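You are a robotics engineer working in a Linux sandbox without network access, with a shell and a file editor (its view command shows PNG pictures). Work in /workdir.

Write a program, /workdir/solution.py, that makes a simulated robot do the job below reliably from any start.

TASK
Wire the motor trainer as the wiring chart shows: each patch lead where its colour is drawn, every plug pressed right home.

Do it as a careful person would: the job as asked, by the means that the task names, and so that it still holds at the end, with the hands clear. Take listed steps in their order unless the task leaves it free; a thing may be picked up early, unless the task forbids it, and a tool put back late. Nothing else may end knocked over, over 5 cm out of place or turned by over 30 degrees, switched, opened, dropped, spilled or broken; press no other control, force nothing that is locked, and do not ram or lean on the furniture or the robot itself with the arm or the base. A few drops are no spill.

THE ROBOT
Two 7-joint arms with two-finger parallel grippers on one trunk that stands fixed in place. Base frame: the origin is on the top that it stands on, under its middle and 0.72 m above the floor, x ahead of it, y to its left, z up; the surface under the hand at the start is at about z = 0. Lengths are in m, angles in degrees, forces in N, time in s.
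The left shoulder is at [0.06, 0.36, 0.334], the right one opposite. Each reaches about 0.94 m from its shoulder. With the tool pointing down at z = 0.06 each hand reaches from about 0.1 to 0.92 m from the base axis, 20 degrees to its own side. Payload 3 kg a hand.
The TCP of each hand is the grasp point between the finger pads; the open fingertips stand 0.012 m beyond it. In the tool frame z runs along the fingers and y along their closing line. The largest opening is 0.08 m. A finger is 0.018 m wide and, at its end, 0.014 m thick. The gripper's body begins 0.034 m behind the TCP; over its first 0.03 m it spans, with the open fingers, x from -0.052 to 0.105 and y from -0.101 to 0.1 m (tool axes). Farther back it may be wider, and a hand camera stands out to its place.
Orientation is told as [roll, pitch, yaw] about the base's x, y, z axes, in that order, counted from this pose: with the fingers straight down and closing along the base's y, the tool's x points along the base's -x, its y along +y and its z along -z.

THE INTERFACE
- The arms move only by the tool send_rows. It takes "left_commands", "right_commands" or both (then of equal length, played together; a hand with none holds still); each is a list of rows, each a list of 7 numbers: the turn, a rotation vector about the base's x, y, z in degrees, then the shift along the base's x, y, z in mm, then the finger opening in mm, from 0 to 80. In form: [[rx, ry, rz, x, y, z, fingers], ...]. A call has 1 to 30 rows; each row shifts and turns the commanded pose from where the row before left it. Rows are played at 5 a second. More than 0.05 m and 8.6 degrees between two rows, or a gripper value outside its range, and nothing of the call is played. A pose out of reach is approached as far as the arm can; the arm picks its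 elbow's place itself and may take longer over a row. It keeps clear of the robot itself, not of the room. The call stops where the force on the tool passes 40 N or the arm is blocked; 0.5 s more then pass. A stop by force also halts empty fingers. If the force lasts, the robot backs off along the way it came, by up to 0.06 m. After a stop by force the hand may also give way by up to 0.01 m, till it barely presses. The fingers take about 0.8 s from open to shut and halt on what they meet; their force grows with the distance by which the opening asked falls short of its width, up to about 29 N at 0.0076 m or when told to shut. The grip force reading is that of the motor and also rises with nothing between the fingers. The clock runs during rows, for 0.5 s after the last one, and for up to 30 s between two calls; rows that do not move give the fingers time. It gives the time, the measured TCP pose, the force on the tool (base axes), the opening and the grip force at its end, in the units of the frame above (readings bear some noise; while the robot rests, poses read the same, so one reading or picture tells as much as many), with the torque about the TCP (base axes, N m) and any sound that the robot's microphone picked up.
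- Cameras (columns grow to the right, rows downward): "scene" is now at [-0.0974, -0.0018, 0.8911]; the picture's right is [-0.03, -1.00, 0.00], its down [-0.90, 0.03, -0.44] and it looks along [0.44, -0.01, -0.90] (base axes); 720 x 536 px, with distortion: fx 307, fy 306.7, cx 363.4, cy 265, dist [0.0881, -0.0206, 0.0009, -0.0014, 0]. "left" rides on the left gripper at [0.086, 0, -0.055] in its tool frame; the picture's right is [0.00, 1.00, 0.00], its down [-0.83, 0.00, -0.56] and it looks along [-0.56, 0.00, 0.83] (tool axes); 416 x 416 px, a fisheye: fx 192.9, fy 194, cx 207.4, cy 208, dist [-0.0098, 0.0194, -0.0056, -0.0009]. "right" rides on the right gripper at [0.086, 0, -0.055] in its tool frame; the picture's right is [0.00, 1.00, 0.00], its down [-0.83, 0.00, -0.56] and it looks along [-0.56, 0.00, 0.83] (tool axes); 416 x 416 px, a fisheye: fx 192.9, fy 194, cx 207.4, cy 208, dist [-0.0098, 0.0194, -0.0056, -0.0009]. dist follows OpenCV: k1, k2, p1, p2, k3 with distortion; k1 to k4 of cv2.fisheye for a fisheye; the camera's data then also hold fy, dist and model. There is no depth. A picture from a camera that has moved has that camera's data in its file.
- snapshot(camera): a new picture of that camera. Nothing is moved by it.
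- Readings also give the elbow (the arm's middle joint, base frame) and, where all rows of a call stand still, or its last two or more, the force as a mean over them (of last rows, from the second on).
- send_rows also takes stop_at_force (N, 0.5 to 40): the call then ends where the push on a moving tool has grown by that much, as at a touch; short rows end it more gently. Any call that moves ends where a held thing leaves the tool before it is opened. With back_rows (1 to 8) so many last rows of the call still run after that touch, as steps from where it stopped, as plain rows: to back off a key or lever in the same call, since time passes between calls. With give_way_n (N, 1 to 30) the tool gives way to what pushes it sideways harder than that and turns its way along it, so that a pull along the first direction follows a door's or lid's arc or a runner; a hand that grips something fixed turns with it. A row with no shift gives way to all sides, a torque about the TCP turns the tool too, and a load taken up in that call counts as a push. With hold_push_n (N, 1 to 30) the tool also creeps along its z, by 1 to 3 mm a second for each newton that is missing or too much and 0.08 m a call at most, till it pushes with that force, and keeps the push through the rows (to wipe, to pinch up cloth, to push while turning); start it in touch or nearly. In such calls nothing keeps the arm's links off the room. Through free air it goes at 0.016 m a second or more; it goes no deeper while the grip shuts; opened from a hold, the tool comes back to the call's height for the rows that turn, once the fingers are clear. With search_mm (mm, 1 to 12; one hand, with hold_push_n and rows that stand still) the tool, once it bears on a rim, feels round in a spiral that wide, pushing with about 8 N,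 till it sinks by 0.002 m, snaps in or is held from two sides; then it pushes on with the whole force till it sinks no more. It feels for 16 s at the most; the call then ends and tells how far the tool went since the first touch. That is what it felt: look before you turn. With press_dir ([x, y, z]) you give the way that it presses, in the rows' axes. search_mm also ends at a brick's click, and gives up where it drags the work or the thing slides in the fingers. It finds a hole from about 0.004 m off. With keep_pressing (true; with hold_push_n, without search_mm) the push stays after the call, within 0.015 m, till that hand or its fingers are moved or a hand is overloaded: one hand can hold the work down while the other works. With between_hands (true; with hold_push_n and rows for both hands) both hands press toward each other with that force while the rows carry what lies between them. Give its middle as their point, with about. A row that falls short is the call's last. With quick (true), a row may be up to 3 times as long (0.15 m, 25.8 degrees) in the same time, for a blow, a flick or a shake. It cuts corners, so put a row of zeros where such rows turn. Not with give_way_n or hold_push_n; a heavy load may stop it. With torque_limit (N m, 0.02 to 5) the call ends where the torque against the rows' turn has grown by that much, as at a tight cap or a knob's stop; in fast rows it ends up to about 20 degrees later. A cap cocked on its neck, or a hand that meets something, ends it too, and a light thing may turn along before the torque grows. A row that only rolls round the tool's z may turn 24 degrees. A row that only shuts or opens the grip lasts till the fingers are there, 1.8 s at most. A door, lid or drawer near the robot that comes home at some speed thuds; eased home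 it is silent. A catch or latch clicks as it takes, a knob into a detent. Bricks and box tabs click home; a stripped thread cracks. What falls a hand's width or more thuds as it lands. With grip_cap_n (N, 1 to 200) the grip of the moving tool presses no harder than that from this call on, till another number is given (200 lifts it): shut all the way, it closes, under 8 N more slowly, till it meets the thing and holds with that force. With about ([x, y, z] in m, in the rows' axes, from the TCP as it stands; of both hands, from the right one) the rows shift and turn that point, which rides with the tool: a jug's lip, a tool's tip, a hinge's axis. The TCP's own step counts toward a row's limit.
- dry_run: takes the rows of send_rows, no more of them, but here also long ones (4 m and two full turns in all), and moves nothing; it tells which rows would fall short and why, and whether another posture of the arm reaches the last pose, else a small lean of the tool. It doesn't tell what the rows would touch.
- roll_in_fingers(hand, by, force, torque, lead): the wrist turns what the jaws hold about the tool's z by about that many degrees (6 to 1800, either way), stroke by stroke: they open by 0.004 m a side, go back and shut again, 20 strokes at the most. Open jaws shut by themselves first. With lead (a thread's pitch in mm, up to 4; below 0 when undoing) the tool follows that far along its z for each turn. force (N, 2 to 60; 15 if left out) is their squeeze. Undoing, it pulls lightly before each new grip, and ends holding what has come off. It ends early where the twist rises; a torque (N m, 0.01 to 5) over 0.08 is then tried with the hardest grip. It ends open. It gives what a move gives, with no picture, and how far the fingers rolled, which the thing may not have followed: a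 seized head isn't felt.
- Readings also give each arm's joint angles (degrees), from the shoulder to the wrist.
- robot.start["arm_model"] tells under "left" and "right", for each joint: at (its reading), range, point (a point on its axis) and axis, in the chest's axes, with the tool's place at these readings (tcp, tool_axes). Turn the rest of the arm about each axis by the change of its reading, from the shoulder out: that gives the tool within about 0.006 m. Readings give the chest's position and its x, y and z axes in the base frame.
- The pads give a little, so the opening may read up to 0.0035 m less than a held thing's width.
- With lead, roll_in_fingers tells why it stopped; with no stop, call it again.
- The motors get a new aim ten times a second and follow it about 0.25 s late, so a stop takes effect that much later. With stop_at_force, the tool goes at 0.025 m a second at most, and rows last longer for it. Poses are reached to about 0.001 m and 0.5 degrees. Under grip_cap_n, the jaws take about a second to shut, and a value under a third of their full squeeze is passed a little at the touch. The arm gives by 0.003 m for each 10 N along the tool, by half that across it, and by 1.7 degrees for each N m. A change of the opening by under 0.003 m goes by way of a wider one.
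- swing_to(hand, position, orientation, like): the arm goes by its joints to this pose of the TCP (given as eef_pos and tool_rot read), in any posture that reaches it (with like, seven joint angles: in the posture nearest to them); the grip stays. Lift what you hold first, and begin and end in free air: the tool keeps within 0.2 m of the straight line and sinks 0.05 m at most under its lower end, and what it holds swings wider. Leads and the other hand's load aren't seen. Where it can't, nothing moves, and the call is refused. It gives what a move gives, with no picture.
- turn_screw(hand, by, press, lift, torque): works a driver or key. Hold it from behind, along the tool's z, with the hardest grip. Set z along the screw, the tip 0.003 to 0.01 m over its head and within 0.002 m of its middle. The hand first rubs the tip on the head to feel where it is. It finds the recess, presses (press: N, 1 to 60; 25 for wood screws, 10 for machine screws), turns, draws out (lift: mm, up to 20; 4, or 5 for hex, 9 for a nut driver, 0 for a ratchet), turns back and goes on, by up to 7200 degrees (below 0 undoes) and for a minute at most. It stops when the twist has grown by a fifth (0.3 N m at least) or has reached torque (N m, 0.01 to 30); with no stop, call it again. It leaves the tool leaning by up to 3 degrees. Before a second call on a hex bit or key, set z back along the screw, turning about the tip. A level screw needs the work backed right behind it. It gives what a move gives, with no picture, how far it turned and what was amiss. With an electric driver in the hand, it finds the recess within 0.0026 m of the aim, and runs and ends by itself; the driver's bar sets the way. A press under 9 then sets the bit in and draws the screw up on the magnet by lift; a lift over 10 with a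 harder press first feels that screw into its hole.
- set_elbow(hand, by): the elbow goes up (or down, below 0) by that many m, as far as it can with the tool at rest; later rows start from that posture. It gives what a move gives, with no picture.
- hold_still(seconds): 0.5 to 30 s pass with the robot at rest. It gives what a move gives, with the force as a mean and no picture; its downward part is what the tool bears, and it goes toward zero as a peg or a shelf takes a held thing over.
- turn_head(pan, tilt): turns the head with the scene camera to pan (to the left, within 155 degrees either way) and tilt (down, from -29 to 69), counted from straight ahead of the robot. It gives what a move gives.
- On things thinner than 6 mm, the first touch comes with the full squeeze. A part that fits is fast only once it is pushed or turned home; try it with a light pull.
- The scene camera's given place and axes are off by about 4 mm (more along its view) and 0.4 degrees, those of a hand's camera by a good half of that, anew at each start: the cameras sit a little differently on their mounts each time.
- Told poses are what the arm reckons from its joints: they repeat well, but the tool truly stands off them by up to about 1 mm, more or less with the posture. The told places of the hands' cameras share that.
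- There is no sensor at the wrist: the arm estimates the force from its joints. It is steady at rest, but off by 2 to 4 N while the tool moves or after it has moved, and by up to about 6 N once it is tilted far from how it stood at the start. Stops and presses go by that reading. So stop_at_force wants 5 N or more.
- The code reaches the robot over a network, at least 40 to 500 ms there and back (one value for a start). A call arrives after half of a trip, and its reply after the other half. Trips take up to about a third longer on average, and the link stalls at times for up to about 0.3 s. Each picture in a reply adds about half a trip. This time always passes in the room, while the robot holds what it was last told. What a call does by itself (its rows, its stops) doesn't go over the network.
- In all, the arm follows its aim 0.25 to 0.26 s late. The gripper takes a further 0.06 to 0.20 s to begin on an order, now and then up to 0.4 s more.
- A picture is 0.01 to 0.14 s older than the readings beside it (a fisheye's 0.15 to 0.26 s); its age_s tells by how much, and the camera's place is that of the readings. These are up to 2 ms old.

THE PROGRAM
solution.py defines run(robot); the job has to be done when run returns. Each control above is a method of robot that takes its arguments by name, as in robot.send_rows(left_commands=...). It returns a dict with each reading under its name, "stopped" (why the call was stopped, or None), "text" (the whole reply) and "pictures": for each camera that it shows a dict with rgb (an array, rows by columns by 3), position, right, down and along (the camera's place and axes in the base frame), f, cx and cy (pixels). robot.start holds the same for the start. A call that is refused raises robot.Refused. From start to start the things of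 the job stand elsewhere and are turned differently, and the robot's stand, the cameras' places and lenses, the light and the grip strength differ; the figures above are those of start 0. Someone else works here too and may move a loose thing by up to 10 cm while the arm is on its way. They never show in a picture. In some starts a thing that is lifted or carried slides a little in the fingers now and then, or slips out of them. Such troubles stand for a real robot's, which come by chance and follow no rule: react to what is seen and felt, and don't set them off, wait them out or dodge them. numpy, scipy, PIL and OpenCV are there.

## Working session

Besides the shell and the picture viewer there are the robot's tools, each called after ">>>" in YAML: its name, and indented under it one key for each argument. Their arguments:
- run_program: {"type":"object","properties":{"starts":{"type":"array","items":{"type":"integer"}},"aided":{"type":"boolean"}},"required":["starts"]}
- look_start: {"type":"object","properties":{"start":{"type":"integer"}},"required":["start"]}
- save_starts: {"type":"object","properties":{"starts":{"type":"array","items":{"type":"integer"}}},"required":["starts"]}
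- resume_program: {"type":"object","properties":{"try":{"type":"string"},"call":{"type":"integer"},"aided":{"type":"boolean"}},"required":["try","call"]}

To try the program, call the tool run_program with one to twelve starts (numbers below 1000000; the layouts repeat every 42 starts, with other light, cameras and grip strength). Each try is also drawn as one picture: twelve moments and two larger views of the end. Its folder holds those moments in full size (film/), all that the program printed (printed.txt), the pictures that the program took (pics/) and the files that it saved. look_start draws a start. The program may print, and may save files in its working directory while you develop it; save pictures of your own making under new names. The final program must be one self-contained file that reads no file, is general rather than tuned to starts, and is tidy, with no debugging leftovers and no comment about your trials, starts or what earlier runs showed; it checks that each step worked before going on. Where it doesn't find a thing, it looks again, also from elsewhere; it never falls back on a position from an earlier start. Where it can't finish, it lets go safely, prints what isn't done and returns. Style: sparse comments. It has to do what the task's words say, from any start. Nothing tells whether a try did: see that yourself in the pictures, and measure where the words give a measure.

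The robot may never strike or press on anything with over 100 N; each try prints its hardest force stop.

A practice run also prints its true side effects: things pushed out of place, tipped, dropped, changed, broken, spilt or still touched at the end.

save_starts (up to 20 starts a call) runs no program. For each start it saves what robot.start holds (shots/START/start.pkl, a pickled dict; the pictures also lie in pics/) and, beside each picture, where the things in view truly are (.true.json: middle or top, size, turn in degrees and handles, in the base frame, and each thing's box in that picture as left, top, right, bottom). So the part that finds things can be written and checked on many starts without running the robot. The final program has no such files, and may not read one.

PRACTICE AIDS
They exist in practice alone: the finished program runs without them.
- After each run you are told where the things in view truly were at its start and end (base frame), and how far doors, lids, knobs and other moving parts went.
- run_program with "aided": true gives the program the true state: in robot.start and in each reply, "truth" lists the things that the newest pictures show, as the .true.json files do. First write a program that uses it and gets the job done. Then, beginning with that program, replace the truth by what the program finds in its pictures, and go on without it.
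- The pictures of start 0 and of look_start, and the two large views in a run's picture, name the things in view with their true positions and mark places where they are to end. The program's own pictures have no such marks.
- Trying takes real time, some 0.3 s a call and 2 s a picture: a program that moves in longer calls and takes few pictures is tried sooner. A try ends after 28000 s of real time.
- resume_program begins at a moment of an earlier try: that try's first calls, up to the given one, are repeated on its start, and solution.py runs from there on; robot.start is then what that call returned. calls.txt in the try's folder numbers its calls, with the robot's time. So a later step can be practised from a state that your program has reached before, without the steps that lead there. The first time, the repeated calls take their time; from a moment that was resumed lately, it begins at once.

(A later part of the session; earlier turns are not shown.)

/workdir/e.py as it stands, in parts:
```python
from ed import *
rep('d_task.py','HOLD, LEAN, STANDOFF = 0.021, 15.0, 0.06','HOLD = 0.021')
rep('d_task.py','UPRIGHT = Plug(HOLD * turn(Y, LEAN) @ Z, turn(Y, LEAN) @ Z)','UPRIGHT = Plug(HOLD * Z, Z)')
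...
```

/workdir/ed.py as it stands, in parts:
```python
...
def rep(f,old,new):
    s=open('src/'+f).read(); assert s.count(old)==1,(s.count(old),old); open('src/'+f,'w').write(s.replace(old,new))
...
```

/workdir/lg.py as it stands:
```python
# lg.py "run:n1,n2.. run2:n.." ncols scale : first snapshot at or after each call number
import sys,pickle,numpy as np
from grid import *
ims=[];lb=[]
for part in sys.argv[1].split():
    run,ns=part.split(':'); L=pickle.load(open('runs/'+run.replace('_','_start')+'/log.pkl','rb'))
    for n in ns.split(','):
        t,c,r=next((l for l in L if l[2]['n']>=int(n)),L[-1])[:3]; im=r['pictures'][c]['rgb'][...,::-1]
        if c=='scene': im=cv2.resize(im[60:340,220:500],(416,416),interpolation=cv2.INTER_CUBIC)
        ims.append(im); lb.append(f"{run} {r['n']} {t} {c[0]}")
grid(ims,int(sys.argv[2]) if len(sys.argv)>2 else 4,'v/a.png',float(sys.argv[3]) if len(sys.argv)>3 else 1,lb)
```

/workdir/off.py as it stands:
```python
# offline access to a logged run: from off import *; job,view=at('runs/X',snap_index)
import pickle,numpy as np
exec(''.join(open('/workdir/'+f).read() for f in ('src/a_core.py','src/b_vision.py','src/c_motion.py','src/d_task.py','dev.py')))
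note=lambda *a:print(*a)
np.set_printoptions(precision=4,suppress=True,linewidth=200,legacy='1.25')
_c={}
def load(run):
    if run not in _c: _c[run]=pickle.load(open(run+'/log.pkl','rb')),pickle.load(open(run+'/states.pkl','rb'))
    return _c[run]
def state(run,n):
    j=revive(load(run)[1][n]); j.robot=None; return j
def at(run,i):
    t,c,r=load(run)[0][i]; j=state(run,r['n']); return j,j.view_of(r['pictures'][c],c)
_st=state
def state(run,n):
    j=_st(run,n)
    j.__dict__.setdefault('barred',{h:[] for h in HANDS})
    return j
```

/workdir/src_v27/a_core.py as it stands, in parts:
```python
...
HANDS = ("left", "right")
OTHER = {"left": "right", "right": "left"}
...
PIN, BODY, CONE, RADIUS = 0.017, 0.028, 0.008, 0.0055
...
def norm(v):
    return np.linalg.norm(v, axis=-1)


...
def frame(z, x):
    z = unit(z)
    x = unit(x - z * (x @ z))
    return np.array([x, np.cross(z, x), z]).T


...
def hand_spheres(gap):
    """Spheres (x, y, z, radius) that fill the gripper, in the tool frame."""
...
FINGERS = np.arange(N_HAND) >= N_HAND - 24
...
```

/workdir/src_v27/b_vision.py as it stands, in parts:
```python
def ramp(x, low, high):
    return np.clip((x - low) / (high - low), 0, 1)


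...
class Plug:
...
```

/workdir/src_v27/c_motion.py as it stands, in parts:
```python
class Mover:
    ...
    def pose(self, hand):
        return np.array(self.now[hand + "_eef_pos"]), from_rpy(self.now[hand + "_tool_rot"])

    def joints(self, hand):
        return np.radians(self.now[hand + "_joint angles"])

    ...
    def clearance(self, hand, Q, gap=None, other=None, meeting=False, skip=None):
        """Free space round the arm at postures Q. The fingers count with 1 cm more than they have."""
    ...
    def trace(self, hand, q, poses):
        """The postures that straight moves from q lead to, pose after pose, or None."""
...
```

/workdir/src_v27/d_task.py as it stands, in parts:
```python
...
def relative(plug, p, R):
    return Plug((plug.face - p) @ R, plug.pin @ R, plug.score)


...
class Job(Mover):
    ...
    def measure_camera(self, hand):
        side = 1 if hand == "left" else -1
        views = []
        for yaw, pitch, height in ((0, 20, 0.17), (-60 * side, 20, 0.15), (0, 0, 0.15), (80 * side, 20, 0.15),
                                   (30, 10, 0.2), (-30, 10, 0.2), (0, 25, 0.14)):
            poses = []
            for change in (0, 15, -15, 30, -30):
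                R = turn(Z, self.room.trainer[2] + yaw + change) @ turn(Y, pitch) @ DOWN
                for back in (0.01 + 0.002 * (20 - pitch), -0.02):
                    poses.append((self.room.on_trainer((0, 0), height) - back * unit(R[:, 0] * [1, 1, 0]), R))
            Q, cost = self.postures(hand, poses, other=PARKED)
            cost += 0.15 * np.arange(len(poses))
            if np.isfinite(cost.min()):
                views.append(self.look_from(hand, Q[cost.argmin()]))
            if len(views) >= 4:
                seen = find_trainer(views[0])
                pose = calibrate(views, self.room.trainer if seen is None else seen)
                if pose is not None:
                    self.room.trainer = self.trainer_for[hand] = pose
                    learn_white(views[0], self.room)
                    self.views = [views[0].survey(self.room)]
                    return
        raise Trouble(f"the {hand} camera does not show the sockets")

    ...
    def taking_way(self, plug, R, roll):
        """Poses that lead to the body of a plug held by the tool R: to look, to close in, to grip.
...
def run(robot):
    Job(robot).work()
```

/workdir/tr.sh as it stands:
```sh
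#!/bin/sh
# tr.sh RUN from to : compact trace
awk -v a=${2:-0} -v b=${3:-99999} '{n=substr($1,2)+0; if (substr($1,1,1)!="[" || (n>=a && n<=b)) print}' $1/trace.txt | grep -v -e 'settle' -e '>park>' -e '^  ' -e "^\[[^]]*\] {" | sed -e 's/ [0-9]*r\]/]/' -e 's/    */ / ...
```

View /workdir/v/a.png

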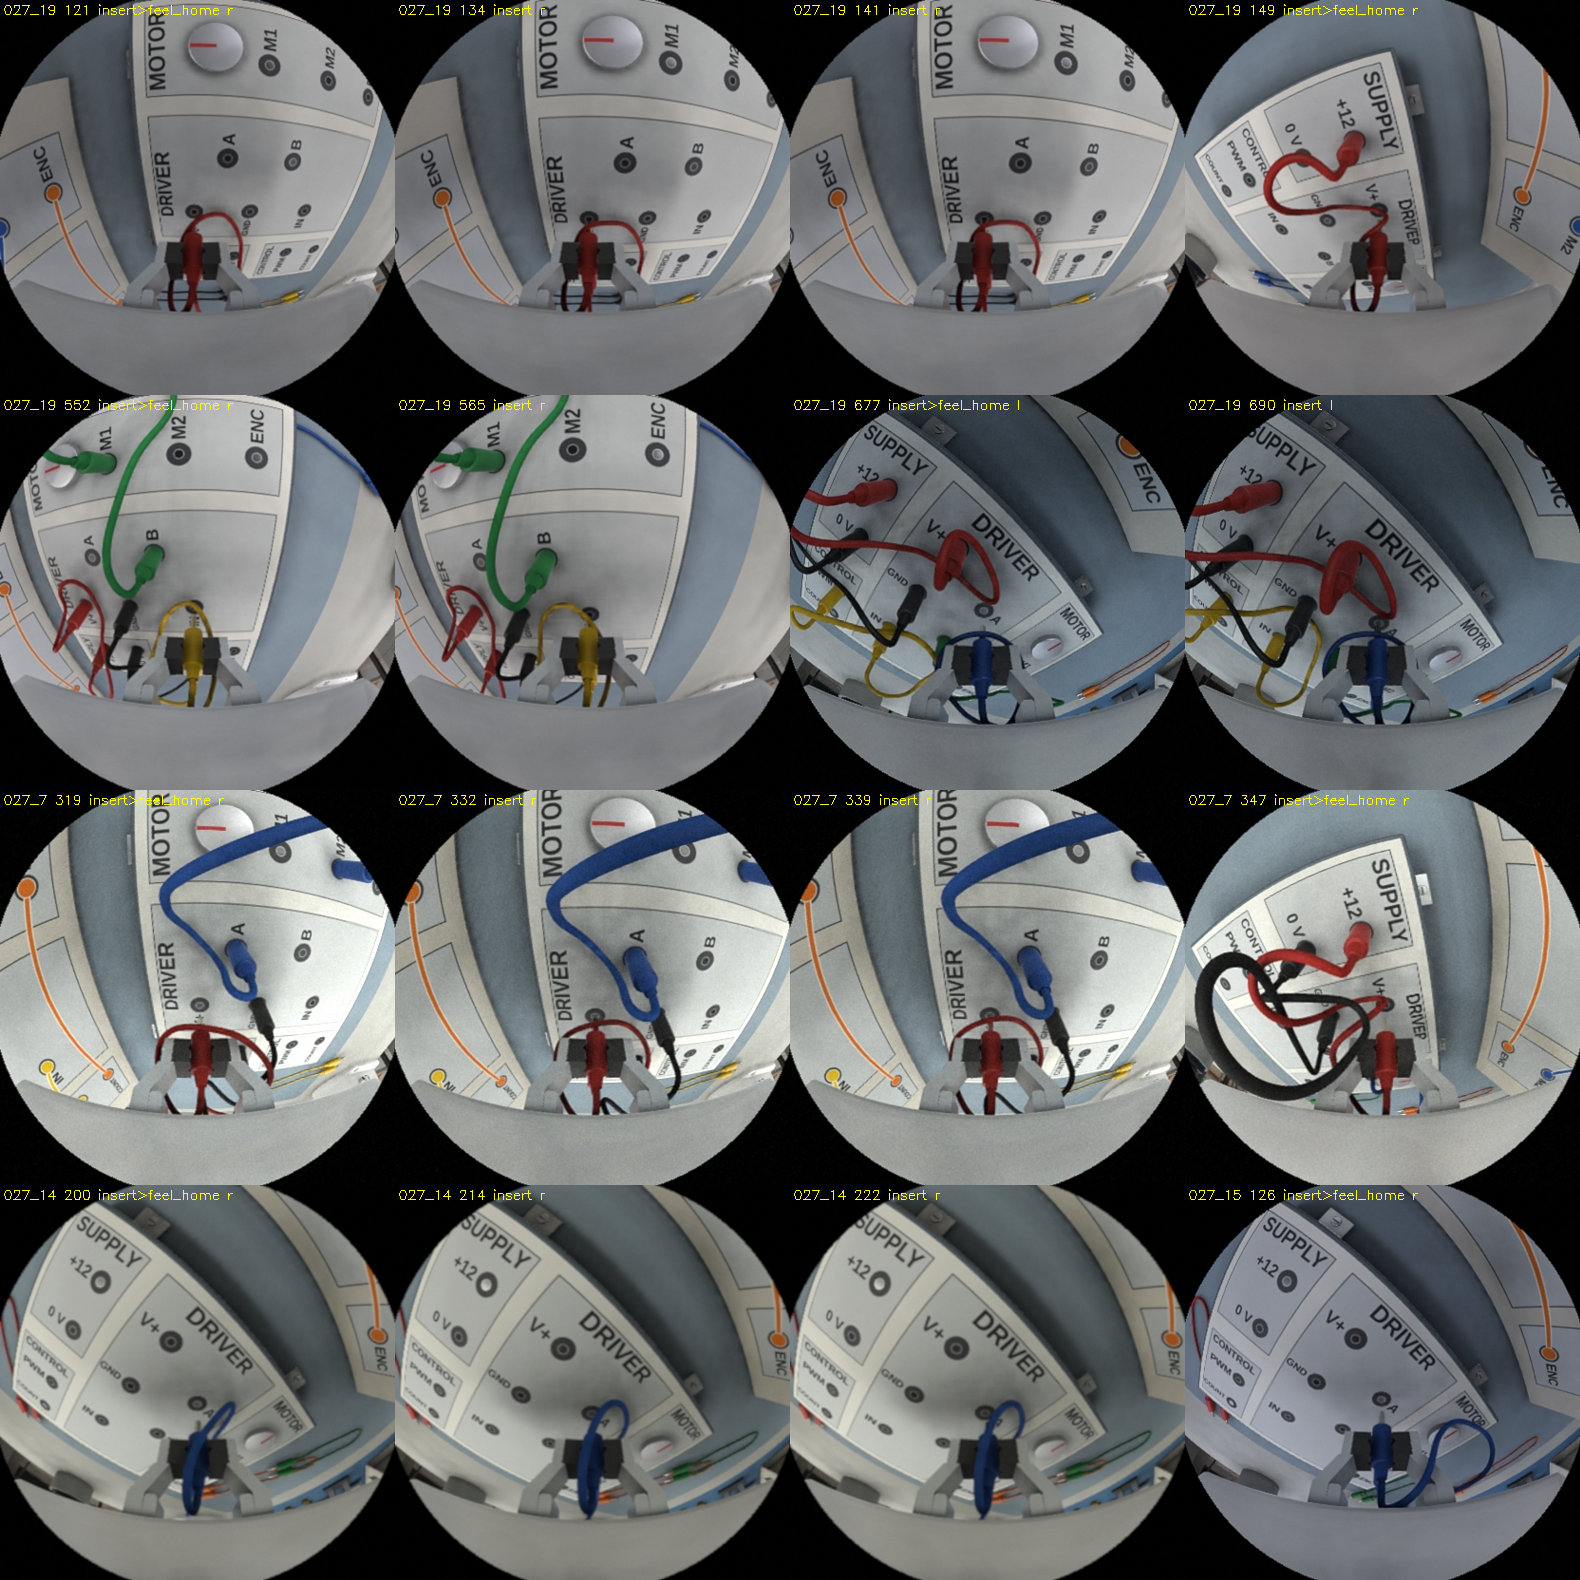

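```bash
cd /workdir && cat > t24.py <<'E'
from off import *
import glob,re
names=['bar']*22+['body']*5+['back']*4+['cam']*2+['neck']*3+['fing']*24
def show(run,n):
    j=state(run,n); g=[h for h in j.held][0]; t=OTHER[g]
    a,b=hand_spheres(0.004),hand_spheres(0.026)
    (p,R),(p2,R2)=j.pose(g),j.pose(t)
    A=p+a[:,:3]@R.T; B=p2+b[:,:3]@R2.T
    d=norm(A[:,None]-B)-a[:,3:]-b[:,3]
    out=[]
    for k in np.argsort(d,None)[:2]:
        i,k2=np.unravel_index(k,d.shape); out.append((names[i],a[i,:3].round(3).tolist(),names[k2],b[k2,:3].round(3).tolist(),round(d[i,k2],4)))
    print(run[-7:],n,'held',j.held[g].face,j.held[g].pin,out[:1], 'cam',((B[31]-p)@R).round(3))
for s,n in ((15,332),(18,320),(18,505),(2,375),(7,411)): show(f'runs/027_start{s}',n)
import collections
c=collections.Counter()
for f in glob.glob('runs/02[67]_start*/trace.txt'):
    for l in open(f):
        if ' roll ' in l: c[l.split()[-1]]+=1
print(c)
# clearance along the way versus roll and lean
j=state('runs/027_start15',332)
own,other=hand_spheres(0.004),hand_spheres(0.026)
for way,lean in ((1,20),(1,10),(1,0),(1,-10),(1,-20),(1,-32),(-1,-8),(-1,-18),(-1,-32)):
    u=X; down=-Z; cc,ss=np.cos(np.radians(lean)),np.sin(np.radians(lean))
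    R=frame(cc*down+ss*u,way*u); bite=0.0044
    p=(bite-0.012*cc-0.009*abs(ss))*down+(0.003+0.009*cc-0.012*ss+(bite+RADIUS)*max(ss/cc,0))*u
    held=relative(Plug(np.zeros(3),u),p,R); row=[]
    for roll in (120,135,150):
        W=j.taking_way(held,np.eye(3),roll); m=[]
        for t in np.linspace(0,1,9):
            q=W[1][0]*(1-t)+W[2][0]*t
            ap=norm((q+other[:,:3]@W[2][1].T)[:,None]-own[:,:3])-other[:,3:]-own[:,3]
            m.append((min(ap[~FINGERS].min(),ap[:,~FINGERS].min()),ap[FINGERS][:,FINGERS].min()))
        row.append((roll,(np.min(m,0)*1000).round(0).tolist()))
    print(way,lean,held.pin.round(2),row)
E
python3 t24.py
```

```text
start15 332 held [-0.0143  0.      0.0078] [0.9419 0.     0.3359] [('back', [-0.038, 0.008, -0.053], 'fing', [0.005, 0.023, 0.008], 0.0018)] cam [-0.095 -0.055 -0.118]
start18 320 held [-0.0105 -0.      0.0067] [ 0.9438 -0.      0.3306] [('back', [-0.038, -0.008, -0.053], 'fing', [0.005, -0.023, 0.008], 0.0012)] cam [-0.099  0.056 -0.119]
start18 505 held [-0.0119 -0.      0.0063] [ 0.9589 -0.      0.2838] [('back', [-0.038, -0.008, -0.053], 'fing', [0.005, -0.023, 0.008], 0.0028)] cam [-0.102  0.054 -0.114]
_start2 375 held [-0.0133 -0.      0.0059] [ 0.9343 -0.      0.3564] [('back', [-0.038, -0.008, -0.053], 'fing', [0.005, -0.023, 0.008], -0.0005)] cam [-0.095  0.055 -0.123]
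_start7 411 held [-0.0129  0.      0.0049] [ 0.9272 -0.      0.3745] [('back', [-0.038, 0.008, -0.053], 'fing', [0.005, 0.023, 0.008], -0.0006)] cam [-0.092 -0.055 -0.126]
Counter({'-135': 50, '135': 46, '150': 9, '-150': 7})
1 20 [0.94 0.   0.34] [(120, [-4.0, 7.0]), (135, [-1.0, 6.0]), (150, [-1.0, 7.0])]
1 10 [0.98 0.   0.17] [(120, [6.0, 9.0]), (135, [8.0, 9.0]), (150, [9.0, 9.0])]
1 0 [1. 0. 0.] [(120, [15.0, 11.0]), (135, [16.0, 11.0]), (150, [18.0, 12.0])]
1 -10 [ 0.98  0.   -0.17] [(120, [25.0, 14.0]), (135, [26.0, 14.0]), (150, [29.0, 13.0])]
1 -20 [ 0.94  0.   -0.34] [(120, [33.0, 15.0]), (135, [35.0, 14.0]), (150, [38.0, 14.0])]
1 -32 [ 0.85  0.   -0.53] [(120, [40.0, 14.0]), (135, [43.0, 14.0]), (150, [45.0, 14.0])]
-1 -8 [-0.99  0.   -0.14] [(120, [-5.0, 14.0]), (135, [9.0, 14.0]), (150, [3.0, 13.0])]
-1 -18 [-0.95  0.   -0.31] [(120, [7.0, 15.0]), (135, [24.0, 14.0]), (150, [10.0, 14.0])]
-1 -32 [-0.85  0.   -0.53] [(120, [26.0, 14.0]), (135, [43.0, 14.0]), (150, [29.0, 14.0])]
```

```bash
cd /workdir && python3 - <<'E'
from ed import *
f='d_task.py'
rep(f,'''        poses = []
        for angle, back, over in ((90 * np.sign(roll), 0.065, 0.015), (roll, 0.06, 0.027), (roll, 0, 0)):
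''','''        poses, slant = [], 0.027 * ramp(plug.pin @ R[:, 2], 0.36, 0.14)
        for angle, back, over in ((90 * np.sign(roll), 0.065, 0.015), (roll, 0.06, slant), (roll, 0, 0)):
''')
E
sed -i 's/((1,20),(1,10),(1,0),(1,-10),(1,-20),(1,-32),(-1,-8),(-1,-18),(-1,-32))/((1,24),(1,20),(1,16),(1,12),(1,6),(-1,-4),(-1,-8))/; s/(120,135,150)/(135,150,165)/; /^for s,n in/d' t24.py; python3 t24.py | tail -7; sh tr.sh runs/027_start14 476 486 170; sh tr.sh runs/027_start27 44 54 170;  python3 lg.py "027_14:482,607,678,113 027_27:50,79,109,246" 4 0.9
```

```text
1 24 [0.91 0.   0.41] [(135, [-1.0, 5.0]), (150, [5.0, 6.0]), (165, [-7.0, 8.0])]
1 20 [0.94 0.   0.34] [(135, [2.0, 6.0]), (150, [7.0, 7.0]), (165, [-5.0, 9.0])]
1 16 [0.96 0.   0.28] [(135, [6.0, 7.0]), (150, [10.0, 8.0]), (165, [-2.0, 10.0])]
1 12 [0.98 0.   0.21] [(135, [9.0, 8.0]), (150, [11.0, 9.0]), (165, [1.0, 11.0])]
1 6 [0.99 0.   0.1 ] [(135, [11.0, 10.0]), (150, [13.0, 10.0]), (165, [8.0, 12.0])]
-1 -4 [-1.    0.   -0.07] [(135, [3.0, 13.0]), (150, [2.0, 13.0]), (165, [-15.0, 13.0])]
-1 -8 [-0.99  0.   -0.14] [(135, [9.0, 14.0]), (150, [3.0, 13.0]), (165, [-15.0, 13.0])]
[476 838s] snap 74 right choose>locate>survey
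[477 840s] choose><genexpr>>lies_on>swing><genexpr> r [0.4866, -0.1922, 0.0784] [-4, 6, 19] F [-0.2, -2.2, 0.0] gap 0.0205 
[479 841s] snap 75 right choose><genexpr>>lies_on
[479 841s] CROSS orange 2 green 1
[479 841s] ===== green
[479 841s] green [(([ 0.3696, -0.2263,  0.0065]), ([-0.905 ,  0.4253,  0.0081]), 0.73), (([ 0.3809, -0.201 ,  0.0056]), ([-0.9482,  0.3176,  0.0043]), 0.7)]
[479 841s] cost 3.691787182500746 M1
[480 843s] aim_at>go_above>grip r [0.4865, -0.1922, 0.0784] [-4, 6, 19] F [0.2, -2.2, -0.2] gap 0.0104 
[481 845s] aim_at>go_above>swing><genexpr> r [0.3606, -0.2219, 0.0784] [0, 20, -25] F [0.5, 0.9, -0.1] gap 0.0104 
[483 846s] snap 76 right aim_at
[484 847s] pick>line r [0.3589, -0.221, 0.0361] [0, 7, -26] F [0.2, -2.0, 0.1] gap 0.0104 
[485 849s] pick>line r [0.3599, -0.2209, 0.0165] [0, 7, -26] F [0.5, -1.1, 3.8] gap 0.0104 the force on the tool changed by as much as was asked; the 
[485 849s] TROUBLE the fingers met something beside the green plug
[486 851s] recover>withdraw>ease>line r [0.3641, -0.2234, 0.0649] [0, 7, -26] F [-0.2, 0.0, -1.0] gap 0.0104 
[44 65s] snap 12 right choose>locate>survey
[45 68s] choose><genexpr>>lies_on>swing><genexpr> r [0.3464, 0.2, 0.0774] [10, 7, -30] F [-0.4, -1.8, -1.4] gap 0.08 
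[47 69s] snap 13 right choose><genexpr>>lies_on
[47 69s] CROSS red 2 black 1
[47 69s] ===== black
[47 69s] black [(([0.2004, 0.2731, 0.0055]), ([-0.9932, -0.1167, -0.0006]), 0.73), (([0.2046, 0.2429, 0.0059]), ([-0.9881, -0.1531, -0.0149]), 0.72)]
[47 69s] cost 4.3691700178732775 0 V
[48 71s] aim_at>go_above>grip r [0.3464, 0.1992, 0.0769] [10, 7, -30] F [-0.3, -2.3, -1.8] gap 0.0153 
[49 73s] aim_at>go_above>swing><genexpr> r [0.192, 0.2418, 0.075] [0, 11, 9] F [1.3, -2.0, -1.0] gap 0.0153 
[51 74s] snap 14 right aim_at
[52 75s] pick>line r [0.1932, 0.2421, 0.0371] [0, 12, 9] F [-0.4, -4.2, 0.4] gap 0.0153 
[53 77s] pick>line r [0.1929, 0.242, 0.0172] [0, 12, 9] F [-1.1, -1.4, 1.1] gap 0.0153 the force on the tool changed by as much as was asked; the 
[53 77s] TROUBLE the fingers met something beside the black plug
[54 79s] recover>withdraw>ease>line r [0.2035, 0.2433, 0.0655] [0, 12, 9] F [0.2, -2.7, -2.2] gap 0.0153 
```

View /workdir/v/a.png

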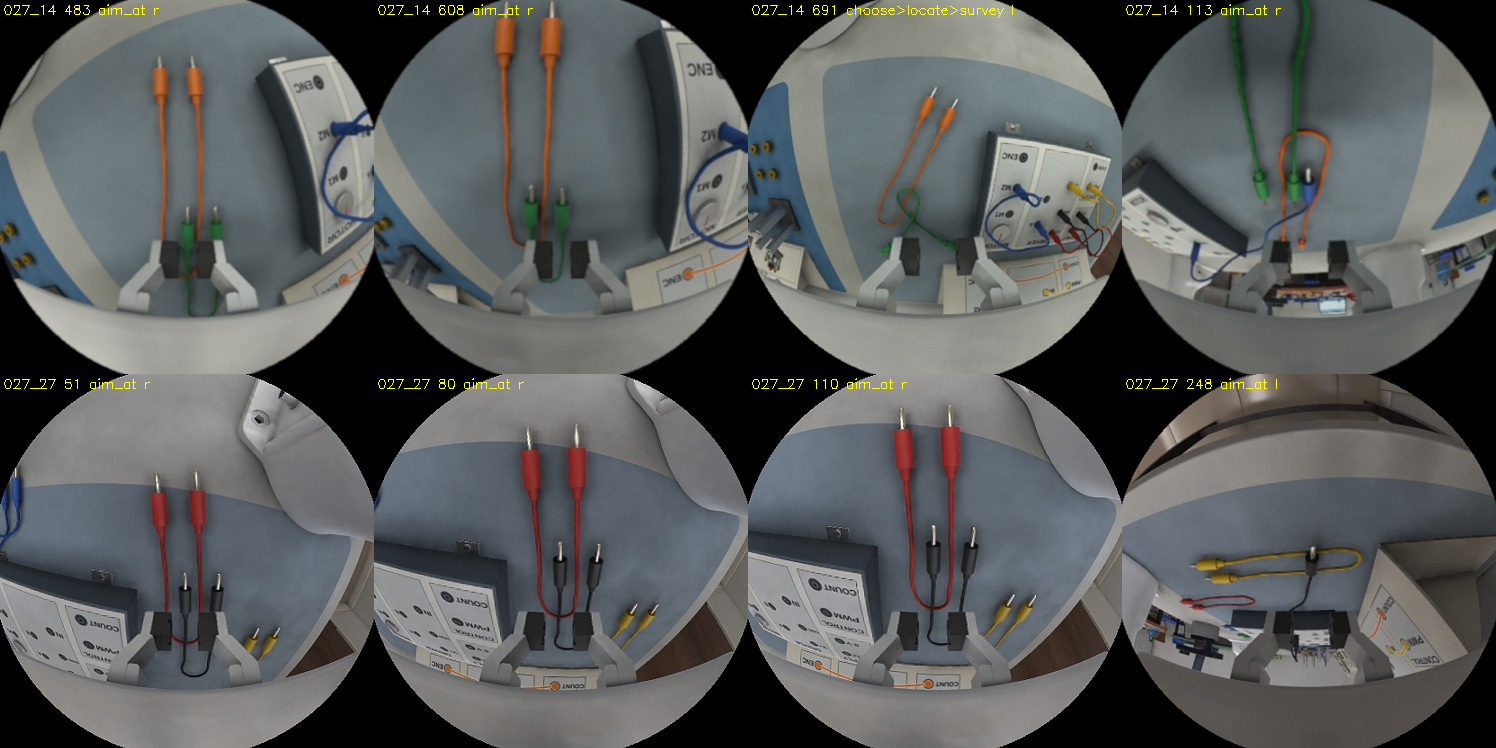

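```bash
cd /workdir && sh tr.sh runs/027_start19 296 318 200 | grep -v snap; grep REFUSED runs/027_start*/trace.txt | cut -c1-420 | head -8; sh tr.sh runs/027_start18 636 640 200;  grep -e '=====' -e '] cost' runs/027_start27/trace.txt | sed -e 's/ [0-9]*s [0-9]*r\]/]/' -e 's/=====//' -e 's/\(\.[0-9]\)[0-9]*/\1/' -e 's/\[[0-9]*\] cost//' | tr '\n' ' '
```

```text
[298 558s] choose>locate>survey>swing><genexpr> r [0.2676, -0.0221, 0.1674] [-18, 10, 0] F [-0.8, -0.4, 2.2] gap 0.0198 
[300 559s] ===== blue
[300 559s] blue [(([ 0.1521, -0.0718,  0.0057]), ([-0.8743,  0.4854,  0.0055]), 0.73), (([ 0.1373, -0.0979,  0.0056]), ([-0.8726,  0.4883,  0.0021]), 0.67)]
[300 559s] cost 2.415832246647532 M2
[301 561s] aim_at>go_above>grip r [0.2673, -0.0221, 0.1674] [-18, 10, 1] F [-0.9, 0.1, 2.4] gap 0.0148 
[302 565s] aim_at>go_above>swing><genexpr> r [0.1408, -0.0656, 0.0748] [0, 8, 151] F [0.2, -0.8, 0.7] gap 0.0148 
[305 567s] pick>line r [0.1409, -0.0645, 0.0371] [0, 7, 151] F [0.6, -0.5, 2.0] gap 0.0148 
[306 569s] pick>line r [0.1406, -0.0644, 0.0149] [0, 7, 151] F [0.6, -0.7, 1.0] gap 0.0148 
[307 570s] pick>grip r [0.1405, -0.0644, 0.0148] [0, 7, 151] F [0.6, -0.8, 1.2] gap 0.0024 
[308 571s] pick>line r [0.1413, -0.0657, 0.0551] [0, 7, 151] F [-1.0, -2.8, -1.8] gap 0.0024 
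[309 573s] pick>rise>line r [0.1411, -0.0657, 0.1602] [0, 6, 151] F [0.3, -0.5, -0.1] gap 0.0024 
[309 573s] TROUBLE no place for the hands to meet
[309 573s] TROUBLE no free way for the right arm
[310 604s] recover>withdraw>grip r [0.1414, -0.0655, 0.16] [0, 6, 150] F [0.7, -0.9, 0.0] gap 0.0104 heard: thud 
[311 609s] recover>withdraw>rise>ease>line r [0.1408, -0.0661, 0.2602] [0, 6, 150] F [-0.7, -0.5, 1.0] gap 0.0104 
[312 611s] recover>withdraw>grip r [0.1409, -0.066, 0.26] [0, 6, 150] F [-0.3, -0.4, 1.1] gap 0.079 
[312 611s] TROUBLE no free way for the right arm
[313 616s] recover>withdraw>rise>ease>line r [0.1408, -0.0657, 0.31] [0, 6, 150] F [0.2, -0.3, 0.7] gap 0.079 
[314 617s] recover>withdraw>grip r [0.1408, -0.0656, 0.3099] [0, 6, 150] F [0.1, -0.4, 0.8] gap 0.079 
[317 627s] choose>locate>survey>swing><genexpr> l [0.3307, 0.7099, 0.4709] [-3, 4, 61] F [0.6, -0.5, 0.8] gap 0.0216 
[318 630s] choose>locate>survey>swing><genexpr> l [0.3757, 0.0504, 0.3439] [9, -2, -12] F [0.7, -0.5, 1.3] gap 0.0216 
runs/027_start18/trace.txt:[240 388s 322r] REFUSED swing_to hand_over>swing><genexpr> it found no way there; nothing moved {'hand': 'right', 'position': [0.32694470390815256, -0.16053808421854004, 0.1705430835016044], 'orientation': [1.0676429360333615, -40.59416527896091, 131.20194284414896], 'like': [10.175029294016591, -8.996392520129458, 10.576842056682263, 157.15740384094244, 46.17228425261294, 59.87639420941175
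runs/027_start18/trace.txt:[536 933s 781r] REFUSED swing_to hand_over>swing><genexpr> it found no way there; nothing moved {'hand': 'right', 'position': [0.37696902930529236, -0.04333837632576282, 0.18168871885473376], 'orientation': [33.17197844369064, -44.23982178543563, 63.694649651196286], 'like': [14.998184267961427, 0.3664535379445287, 16.17199362801615, 149.0895178077189, 80.11181827661227, 51.79719801585758, 
runs/027_start18/trace.txt:[536 933s 782r] REFUSED swing_to hand_over>swing><genexpr> it found no way there; nothing moved {'hand': 'right', 'position': [0.3617333251043249, -0.1716928792210568, 0.14467936401878972], 'orientation': [-8.05597925305491, 0.3257280097237021, 57.648766700038415], 'like': [3.7148860441569744, -12.896689339540188, 32.60842788811641, 166.11636150443618, -1.8425672812592848, 22.09701656006258
runs/027_start18/trace.txt:[536 933s 782r] REFUSED swing_to hand_over>swing><genexpr> it found no way there; nothing moved {'hand': 'right', 'position': [0.3233762016994511, -0.12348395644657778, 0.12618554134120796], 'orientation': [-4.43841840447809, 4.716850733291601, 58.19458022834569], 'like': [7.784786574995839, -7.372256344153322, 37.095681907939515, 162.39058098745696, -2.1867410526398903, 27.044371010555754,
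runs/027_start18/trace.txt:[536 933s 784r] REFUSED swing_to recover>put_down>swing><genexpr> it found no way there; nothing moved {'hand': 'right', 'position': [0.40218261200247674, -0.1920967344264506, 0.11999821720164905], 'orientation': [-4.033691720612288e-07, -10.030729594634538, 108.71152237980728], 'like': [13.48998572316408, -1.5973306908386966, 12.785935212298398, 159.1943336601668, 26.84295715098881, 23.304
runs/027_start18/trace.txt:[536 933s 785r] REFUSED swing_to recover>put_down>swing><genexpr> it found no way there; nothing moved {'hand': 'right', 'position': [0.2849068223886138, -0.03822654801282099, 0.13061069967907757], 'orientation': [-3.3209173849484013, 1.6629284120901688, 89.89397711033683], 'like': [19.988133890989157, -2.8148794108266495, 36.011993803746535, 158.00198355644986, -5.029668627288284, 23.87652
runs/027_start18/trace.txt:[862 1496s 1439r] REFUSED swing_to insert>trail>swing><genexpr> it found no way there; nothing moved {'hand': 'left', 'position': [0.20631152366083616, -0.3034500949571106, 0.5347723131909499], 'orientation': [0.0003632302719912416, -0.0007405815170458153, -105.00000086440431], 'like': [66.38129018478176, 39.583942861254876, 29.58369698547597, 32.136634137125846, -19.680763852125853, 110.97
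runs/027_start18/trace.txt:[863 1500s 1441r] REFUSED swing_to insert>trail>swing><genexpr> it found no way there; nothing moved {'hand': 'left', 'position': [0.20631152366083616, -0.3034500949571106, 0.5347723131909499], 'orientation': [0.0003632302719912416, -0.0007405815170458153, -105.00000086440431], 'like': [66.38129018478176, 39.583942861254876, 29.58369698547597, 32.136634137125846, -19.680763852125853, 110.97
[636 1101s] hand_over>line l [0.4471, 0.1129, 0.4592] [-22, 53, 36] F [-0.8, 0.0, 1.7] gap 0.0257 
[637 1102s] hand_over>grip l [0.4474, 0.1129, 0.4592] [-22, 53, 36] F [-0.2, -0.6, 1.8] gap 0.011 
[638 1104s] hand_over>grip r [0.4365, 0.0825, 0.4458] [28, -33, 64] F [1.8, 0.1, 1.6] gap 0.0215 
[639 1107s] hand_over>ease>line r [0.449, 0.0439, 0.4904] [28, -33, 64] F [0.9, -1.0, 1.3] gap 0.0215 
[47]  black  4.3 0 V [76]  black  5.8 None [105]  black  5.6 None [134]  black  6.6 None [187]  black  1.1 0 V [241]  black  2.7 GND [265]  black  2.1 GND [313]  red  inf None [342]  blue  inf None [370]  green  4.5 None [394]  yellow  4.7 None [427]  red  inf None [460]  green  1.3 M1 [512]  green  0.9 B [564]  blue  3.7 None [619]  red  inf None [656]  yellow  3.1 PWM [668]  blue  0.9 M2 [720]  blue  1.1 A [767]  orange  1.5 ENC [815]  orange  2.2 COUNT [866]  yellow  3.0 PWM [896]  yellow  3.6 PWM [924]  yellow  3.2 PWM [951]  yellow  inf None [983]  red  1.0 +12 [1011]  red  1.2 +12 [1066]  red  5.1 None [1086]  red  5.4 None [1107]  red  inf None [1146]  red  2.0 V+ [1195]  yellow  inf None [1232]  yellow  inf None 
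```

```bash
cd /workdir && sh tr.sh runs/027_start18 533 540 130 | grep -v REFUSED; sh tr.sh runs/027_start18 237 243 130;  python3 - <<'E'
from off import *
for run,n in (('18',536),('18',240),('27',642)):
    j=state('runs/027_start'+run,n)
    for h in HANDS:
        q=j.joints(h); print(run,n,h,np.degrees(q).round(0),j.pose(h)[0],'clear',j.clearance(h,q[None]), 'held',h in j.held)
print(np.degrees(j.arms['left'].limits).round(0).tolist())
E
sh tr.sh runs/027_start27 636 646 130; python3 lg.py "027_27:310,340,425,616,862,893,920,948,1062,1104,1192,1229" 4 0.9
```

```text
[533 930s] pick>line r [0.2741, -0.1741, 0.0143] [0, -8, 57] F [1.6, -0.3, 1.0] gap 0.0217 
[534 932s] pick>grip r [0.2741, -0.1741, 0.0142] [0, -8, 57] F [1.4, -0.7, 1.6] gap 0.0025 
[535 933s] pick>line r [0.2746, -0.1733, 0.0546] [0, -8, 57] F [1.9, 1.5, 0.5] gap 0.0025 
[536 933s] pick>rise>line r [0.2744, -0.1731, 0.07] [0, -8, 57] F [0.6, 0.5, 0.0] gap 0.0025 
[536 933s] TROUBLE no free way for the right arm
[537 939s] recover>put_down>swing><genexpr> r [0.3802, -0.2192, 0.0822] [0, -8, 57] F [1.0, 2.2, 0.6] gap 0.0025 
[538 943s] recover>put_down>swing><genexpr> r [0.4022, -0.1923, 0.1203] [0, -10, 108] F [1.0, 0.5, 0.1] gap 0.0025 
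[539 944s] recover>put_down>line r [0.4018, -0.1923, 0.03] [0, -10, 109] F [-0.5, 0.6, 0.4] gap 0.0025 
[540 945s] recover>put_down>line r [0.4028, -0.1927, 0.0156] [0, -10, 109] F [1.6, 1.7, 2.0] gap 0.0025 
[237 384s] pick>line r [0.3429, -0.2925, 0.0156] [0, 12, 74] F [2.5, 1.3, 1.5] gap 0.022 
[238 386s] pick>grip r [0.343, -0.2924, 0.0157] [0, 12, 74] F [1.9, 1.2, 1.7] gap 0.003 
[239 387s] pick>line r [0.3429, -0.2921, 0.0565] [0, 12, 74] F [0.5, 2.2, -0.4] gap 0.003 
[240 388s] pick>rise>line r [0.3424, -0.2927, 0.1102] [0, 12, 74] F [0.7, 1.8, -0.9] gap 0.003 
[240 388s] REFUSED swing_to hand_over>swing><genexpr> it found no way there; nothing moved {'hand': 'right', 'position': [0.326944
[241 389s] hand_over>swing><genexpr> r [0.3572, -0.2701, 0.1203] [0, 12, 74] F [0.6, 0.9, 0.4] gap 0.003 
[242 393s] hand_over>swing><genexpr> r [0.3267, -0.1602, 0.1702] [1, -40, 131] F [1.2, -0.3, 2.4] gap 0.003 
[243 394s] hand_over>grip l [0.2076, 0.8946, 0.4125] [-2, 4, 61] F [-1.7, 0.3, 1.5] gap 0.0255 
[243 394s] TROUBLE no free way for the left arm
18 536 left [ 25. -20. -90. 103. -18.  82.  -0.] [0.2076 0.895  0.4126] clear [0.0245] held False
18 536 right [ -9.   7.  28. 167. -93.  -2.  54.] [ 0.2744 -0.1731  0.07  ] clear [0.0267] held True
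18 240 left [ 25. -20. -90. 103. -18.  82.   0.] [0.2078 0.8946 0.4125] clear [0.0244] held False
18 240 right [ -1. -11.  18. 171. -15.  27. -44.] [ 0.3424 -0.2927  0.1102] clear [0.0262] held True
27 642 left [  -2.  -12.  -25.  155. -133.  -23. -107.] [0.4014 0.3835 0.2176] clear [0.0263] held True
27 642 right [ 25. -20. -90. 103. -18.  82.   0.] [ 0.2087 -0.8937  0.413 ] clear [0.0247] held False
[[-164.0, 164.0], [-99.0, 99.0], [-164.0, 164.0], [6.0, 174.0], [-164.0, 164.0], [-33.0, 179.0], [-209.0, 119.0]]
[636 1071s] drag_by_cord>pick>line l [0.332, 0.3426, 0.0366] [0, 12, 123] F [3.4, 1.8, -1.1] gap 0.0226 
[637 1072s] drag_by_cord>pick>line l [0.3326, 0.343, 0.0145] [0, 12, 123] F [4.0, 2.1, 0.5] gap 0.0226 
[638 1074s] drag_by_cord>pick>grip l [0.3324, 0.3429, 0.0145] [0, 12, 123] F [4.0, 2.0, 0.5] gap 0.002 
[639 1075s] drag_by_cord>pick>line l [0.3323, 0.343, 0.055] [0, 12, 123] F [2.7, 1.7, -1.7] gap 0.0019 
[640 1077s] drag_by_cord>pick>rise>line l [0.3321, 0.3429, 0.1607] [0, 12, 123] F [3.8, 2.0, -2.8] gap 0.0019 
[640 1077s] REFUSED swing_to drag_by_cord>put_down>swing><genexpr> it found no way there; nothing moved {'hand': 'left', 'position
[641 1079s] drag_by_cord>put_down>swing><genexpr> l [0.3734, 0.3515, 0.1803] [-3, 20, 129] F [2.8, -0.6, -3.6] gap 0.0018 
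[641 1079s] REFUSED swing_to drag_by_cord>put_down>swing><genexpr> it found no way there; nothing moved {'hand': 'left', 'position
[642 1081s] drag_by_cord>put_down>swing><genexpr> l [0.4014, 0.3835, 0.2176] [-9, 28, 140] F [2.9, -0.4, -2.7] gap 0.0018 
[642 1081s] REFUSED swing_to drag_by_cord>put_down>swing><genexpr> it found no way there; nothing moved {'hand': 'left', 'position
[642 1081s] TROUBLE no free way for the left arm
[642 1081s] REFUSED swing_to recover>put_down>swing><genexpr> it found no way there; nothing moved {'hand': 'left', 'position': [0
[643 1084s] recover>put_down>swing><genexpr> l [0.3995, 0.3874, 0.2386] [17, 34, -155] F [3.4, 2.1, -2.0] gap 0.0016 
[643 1084s] REFUSED swing_to recover>put_down>swing><genexpr> it found no way there; nothing moved {'hand': 'left', 'position': [0
[644 1086s] recover>put_down>swing><genexpr> l [0.4184, 0.3953, 0.2491] [29, 27, -126] F [1.6, 1.3, -1.4] gap 0.0016 
[644 1086s] REFUSED swing_to recover>put_down>swing><genexpr> it found no way there; nothing moved {'hand': 'left', 'position': [0
[644 1086s] TROUBLE no free way for the left arm
[645 1088s] recover>withdraw>grip l [0.4187, 0.3955, 0.249] [29, 27, -126] F [2.1, 1.1, -0.7] gap 0.0093 
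[646 1090s] recover>withdraw>ease>line l [0.4186, 0.3961, 0.2992] [29, 27, -126] F [2.8, 1.7, -2.7] gap 0.0093 
```

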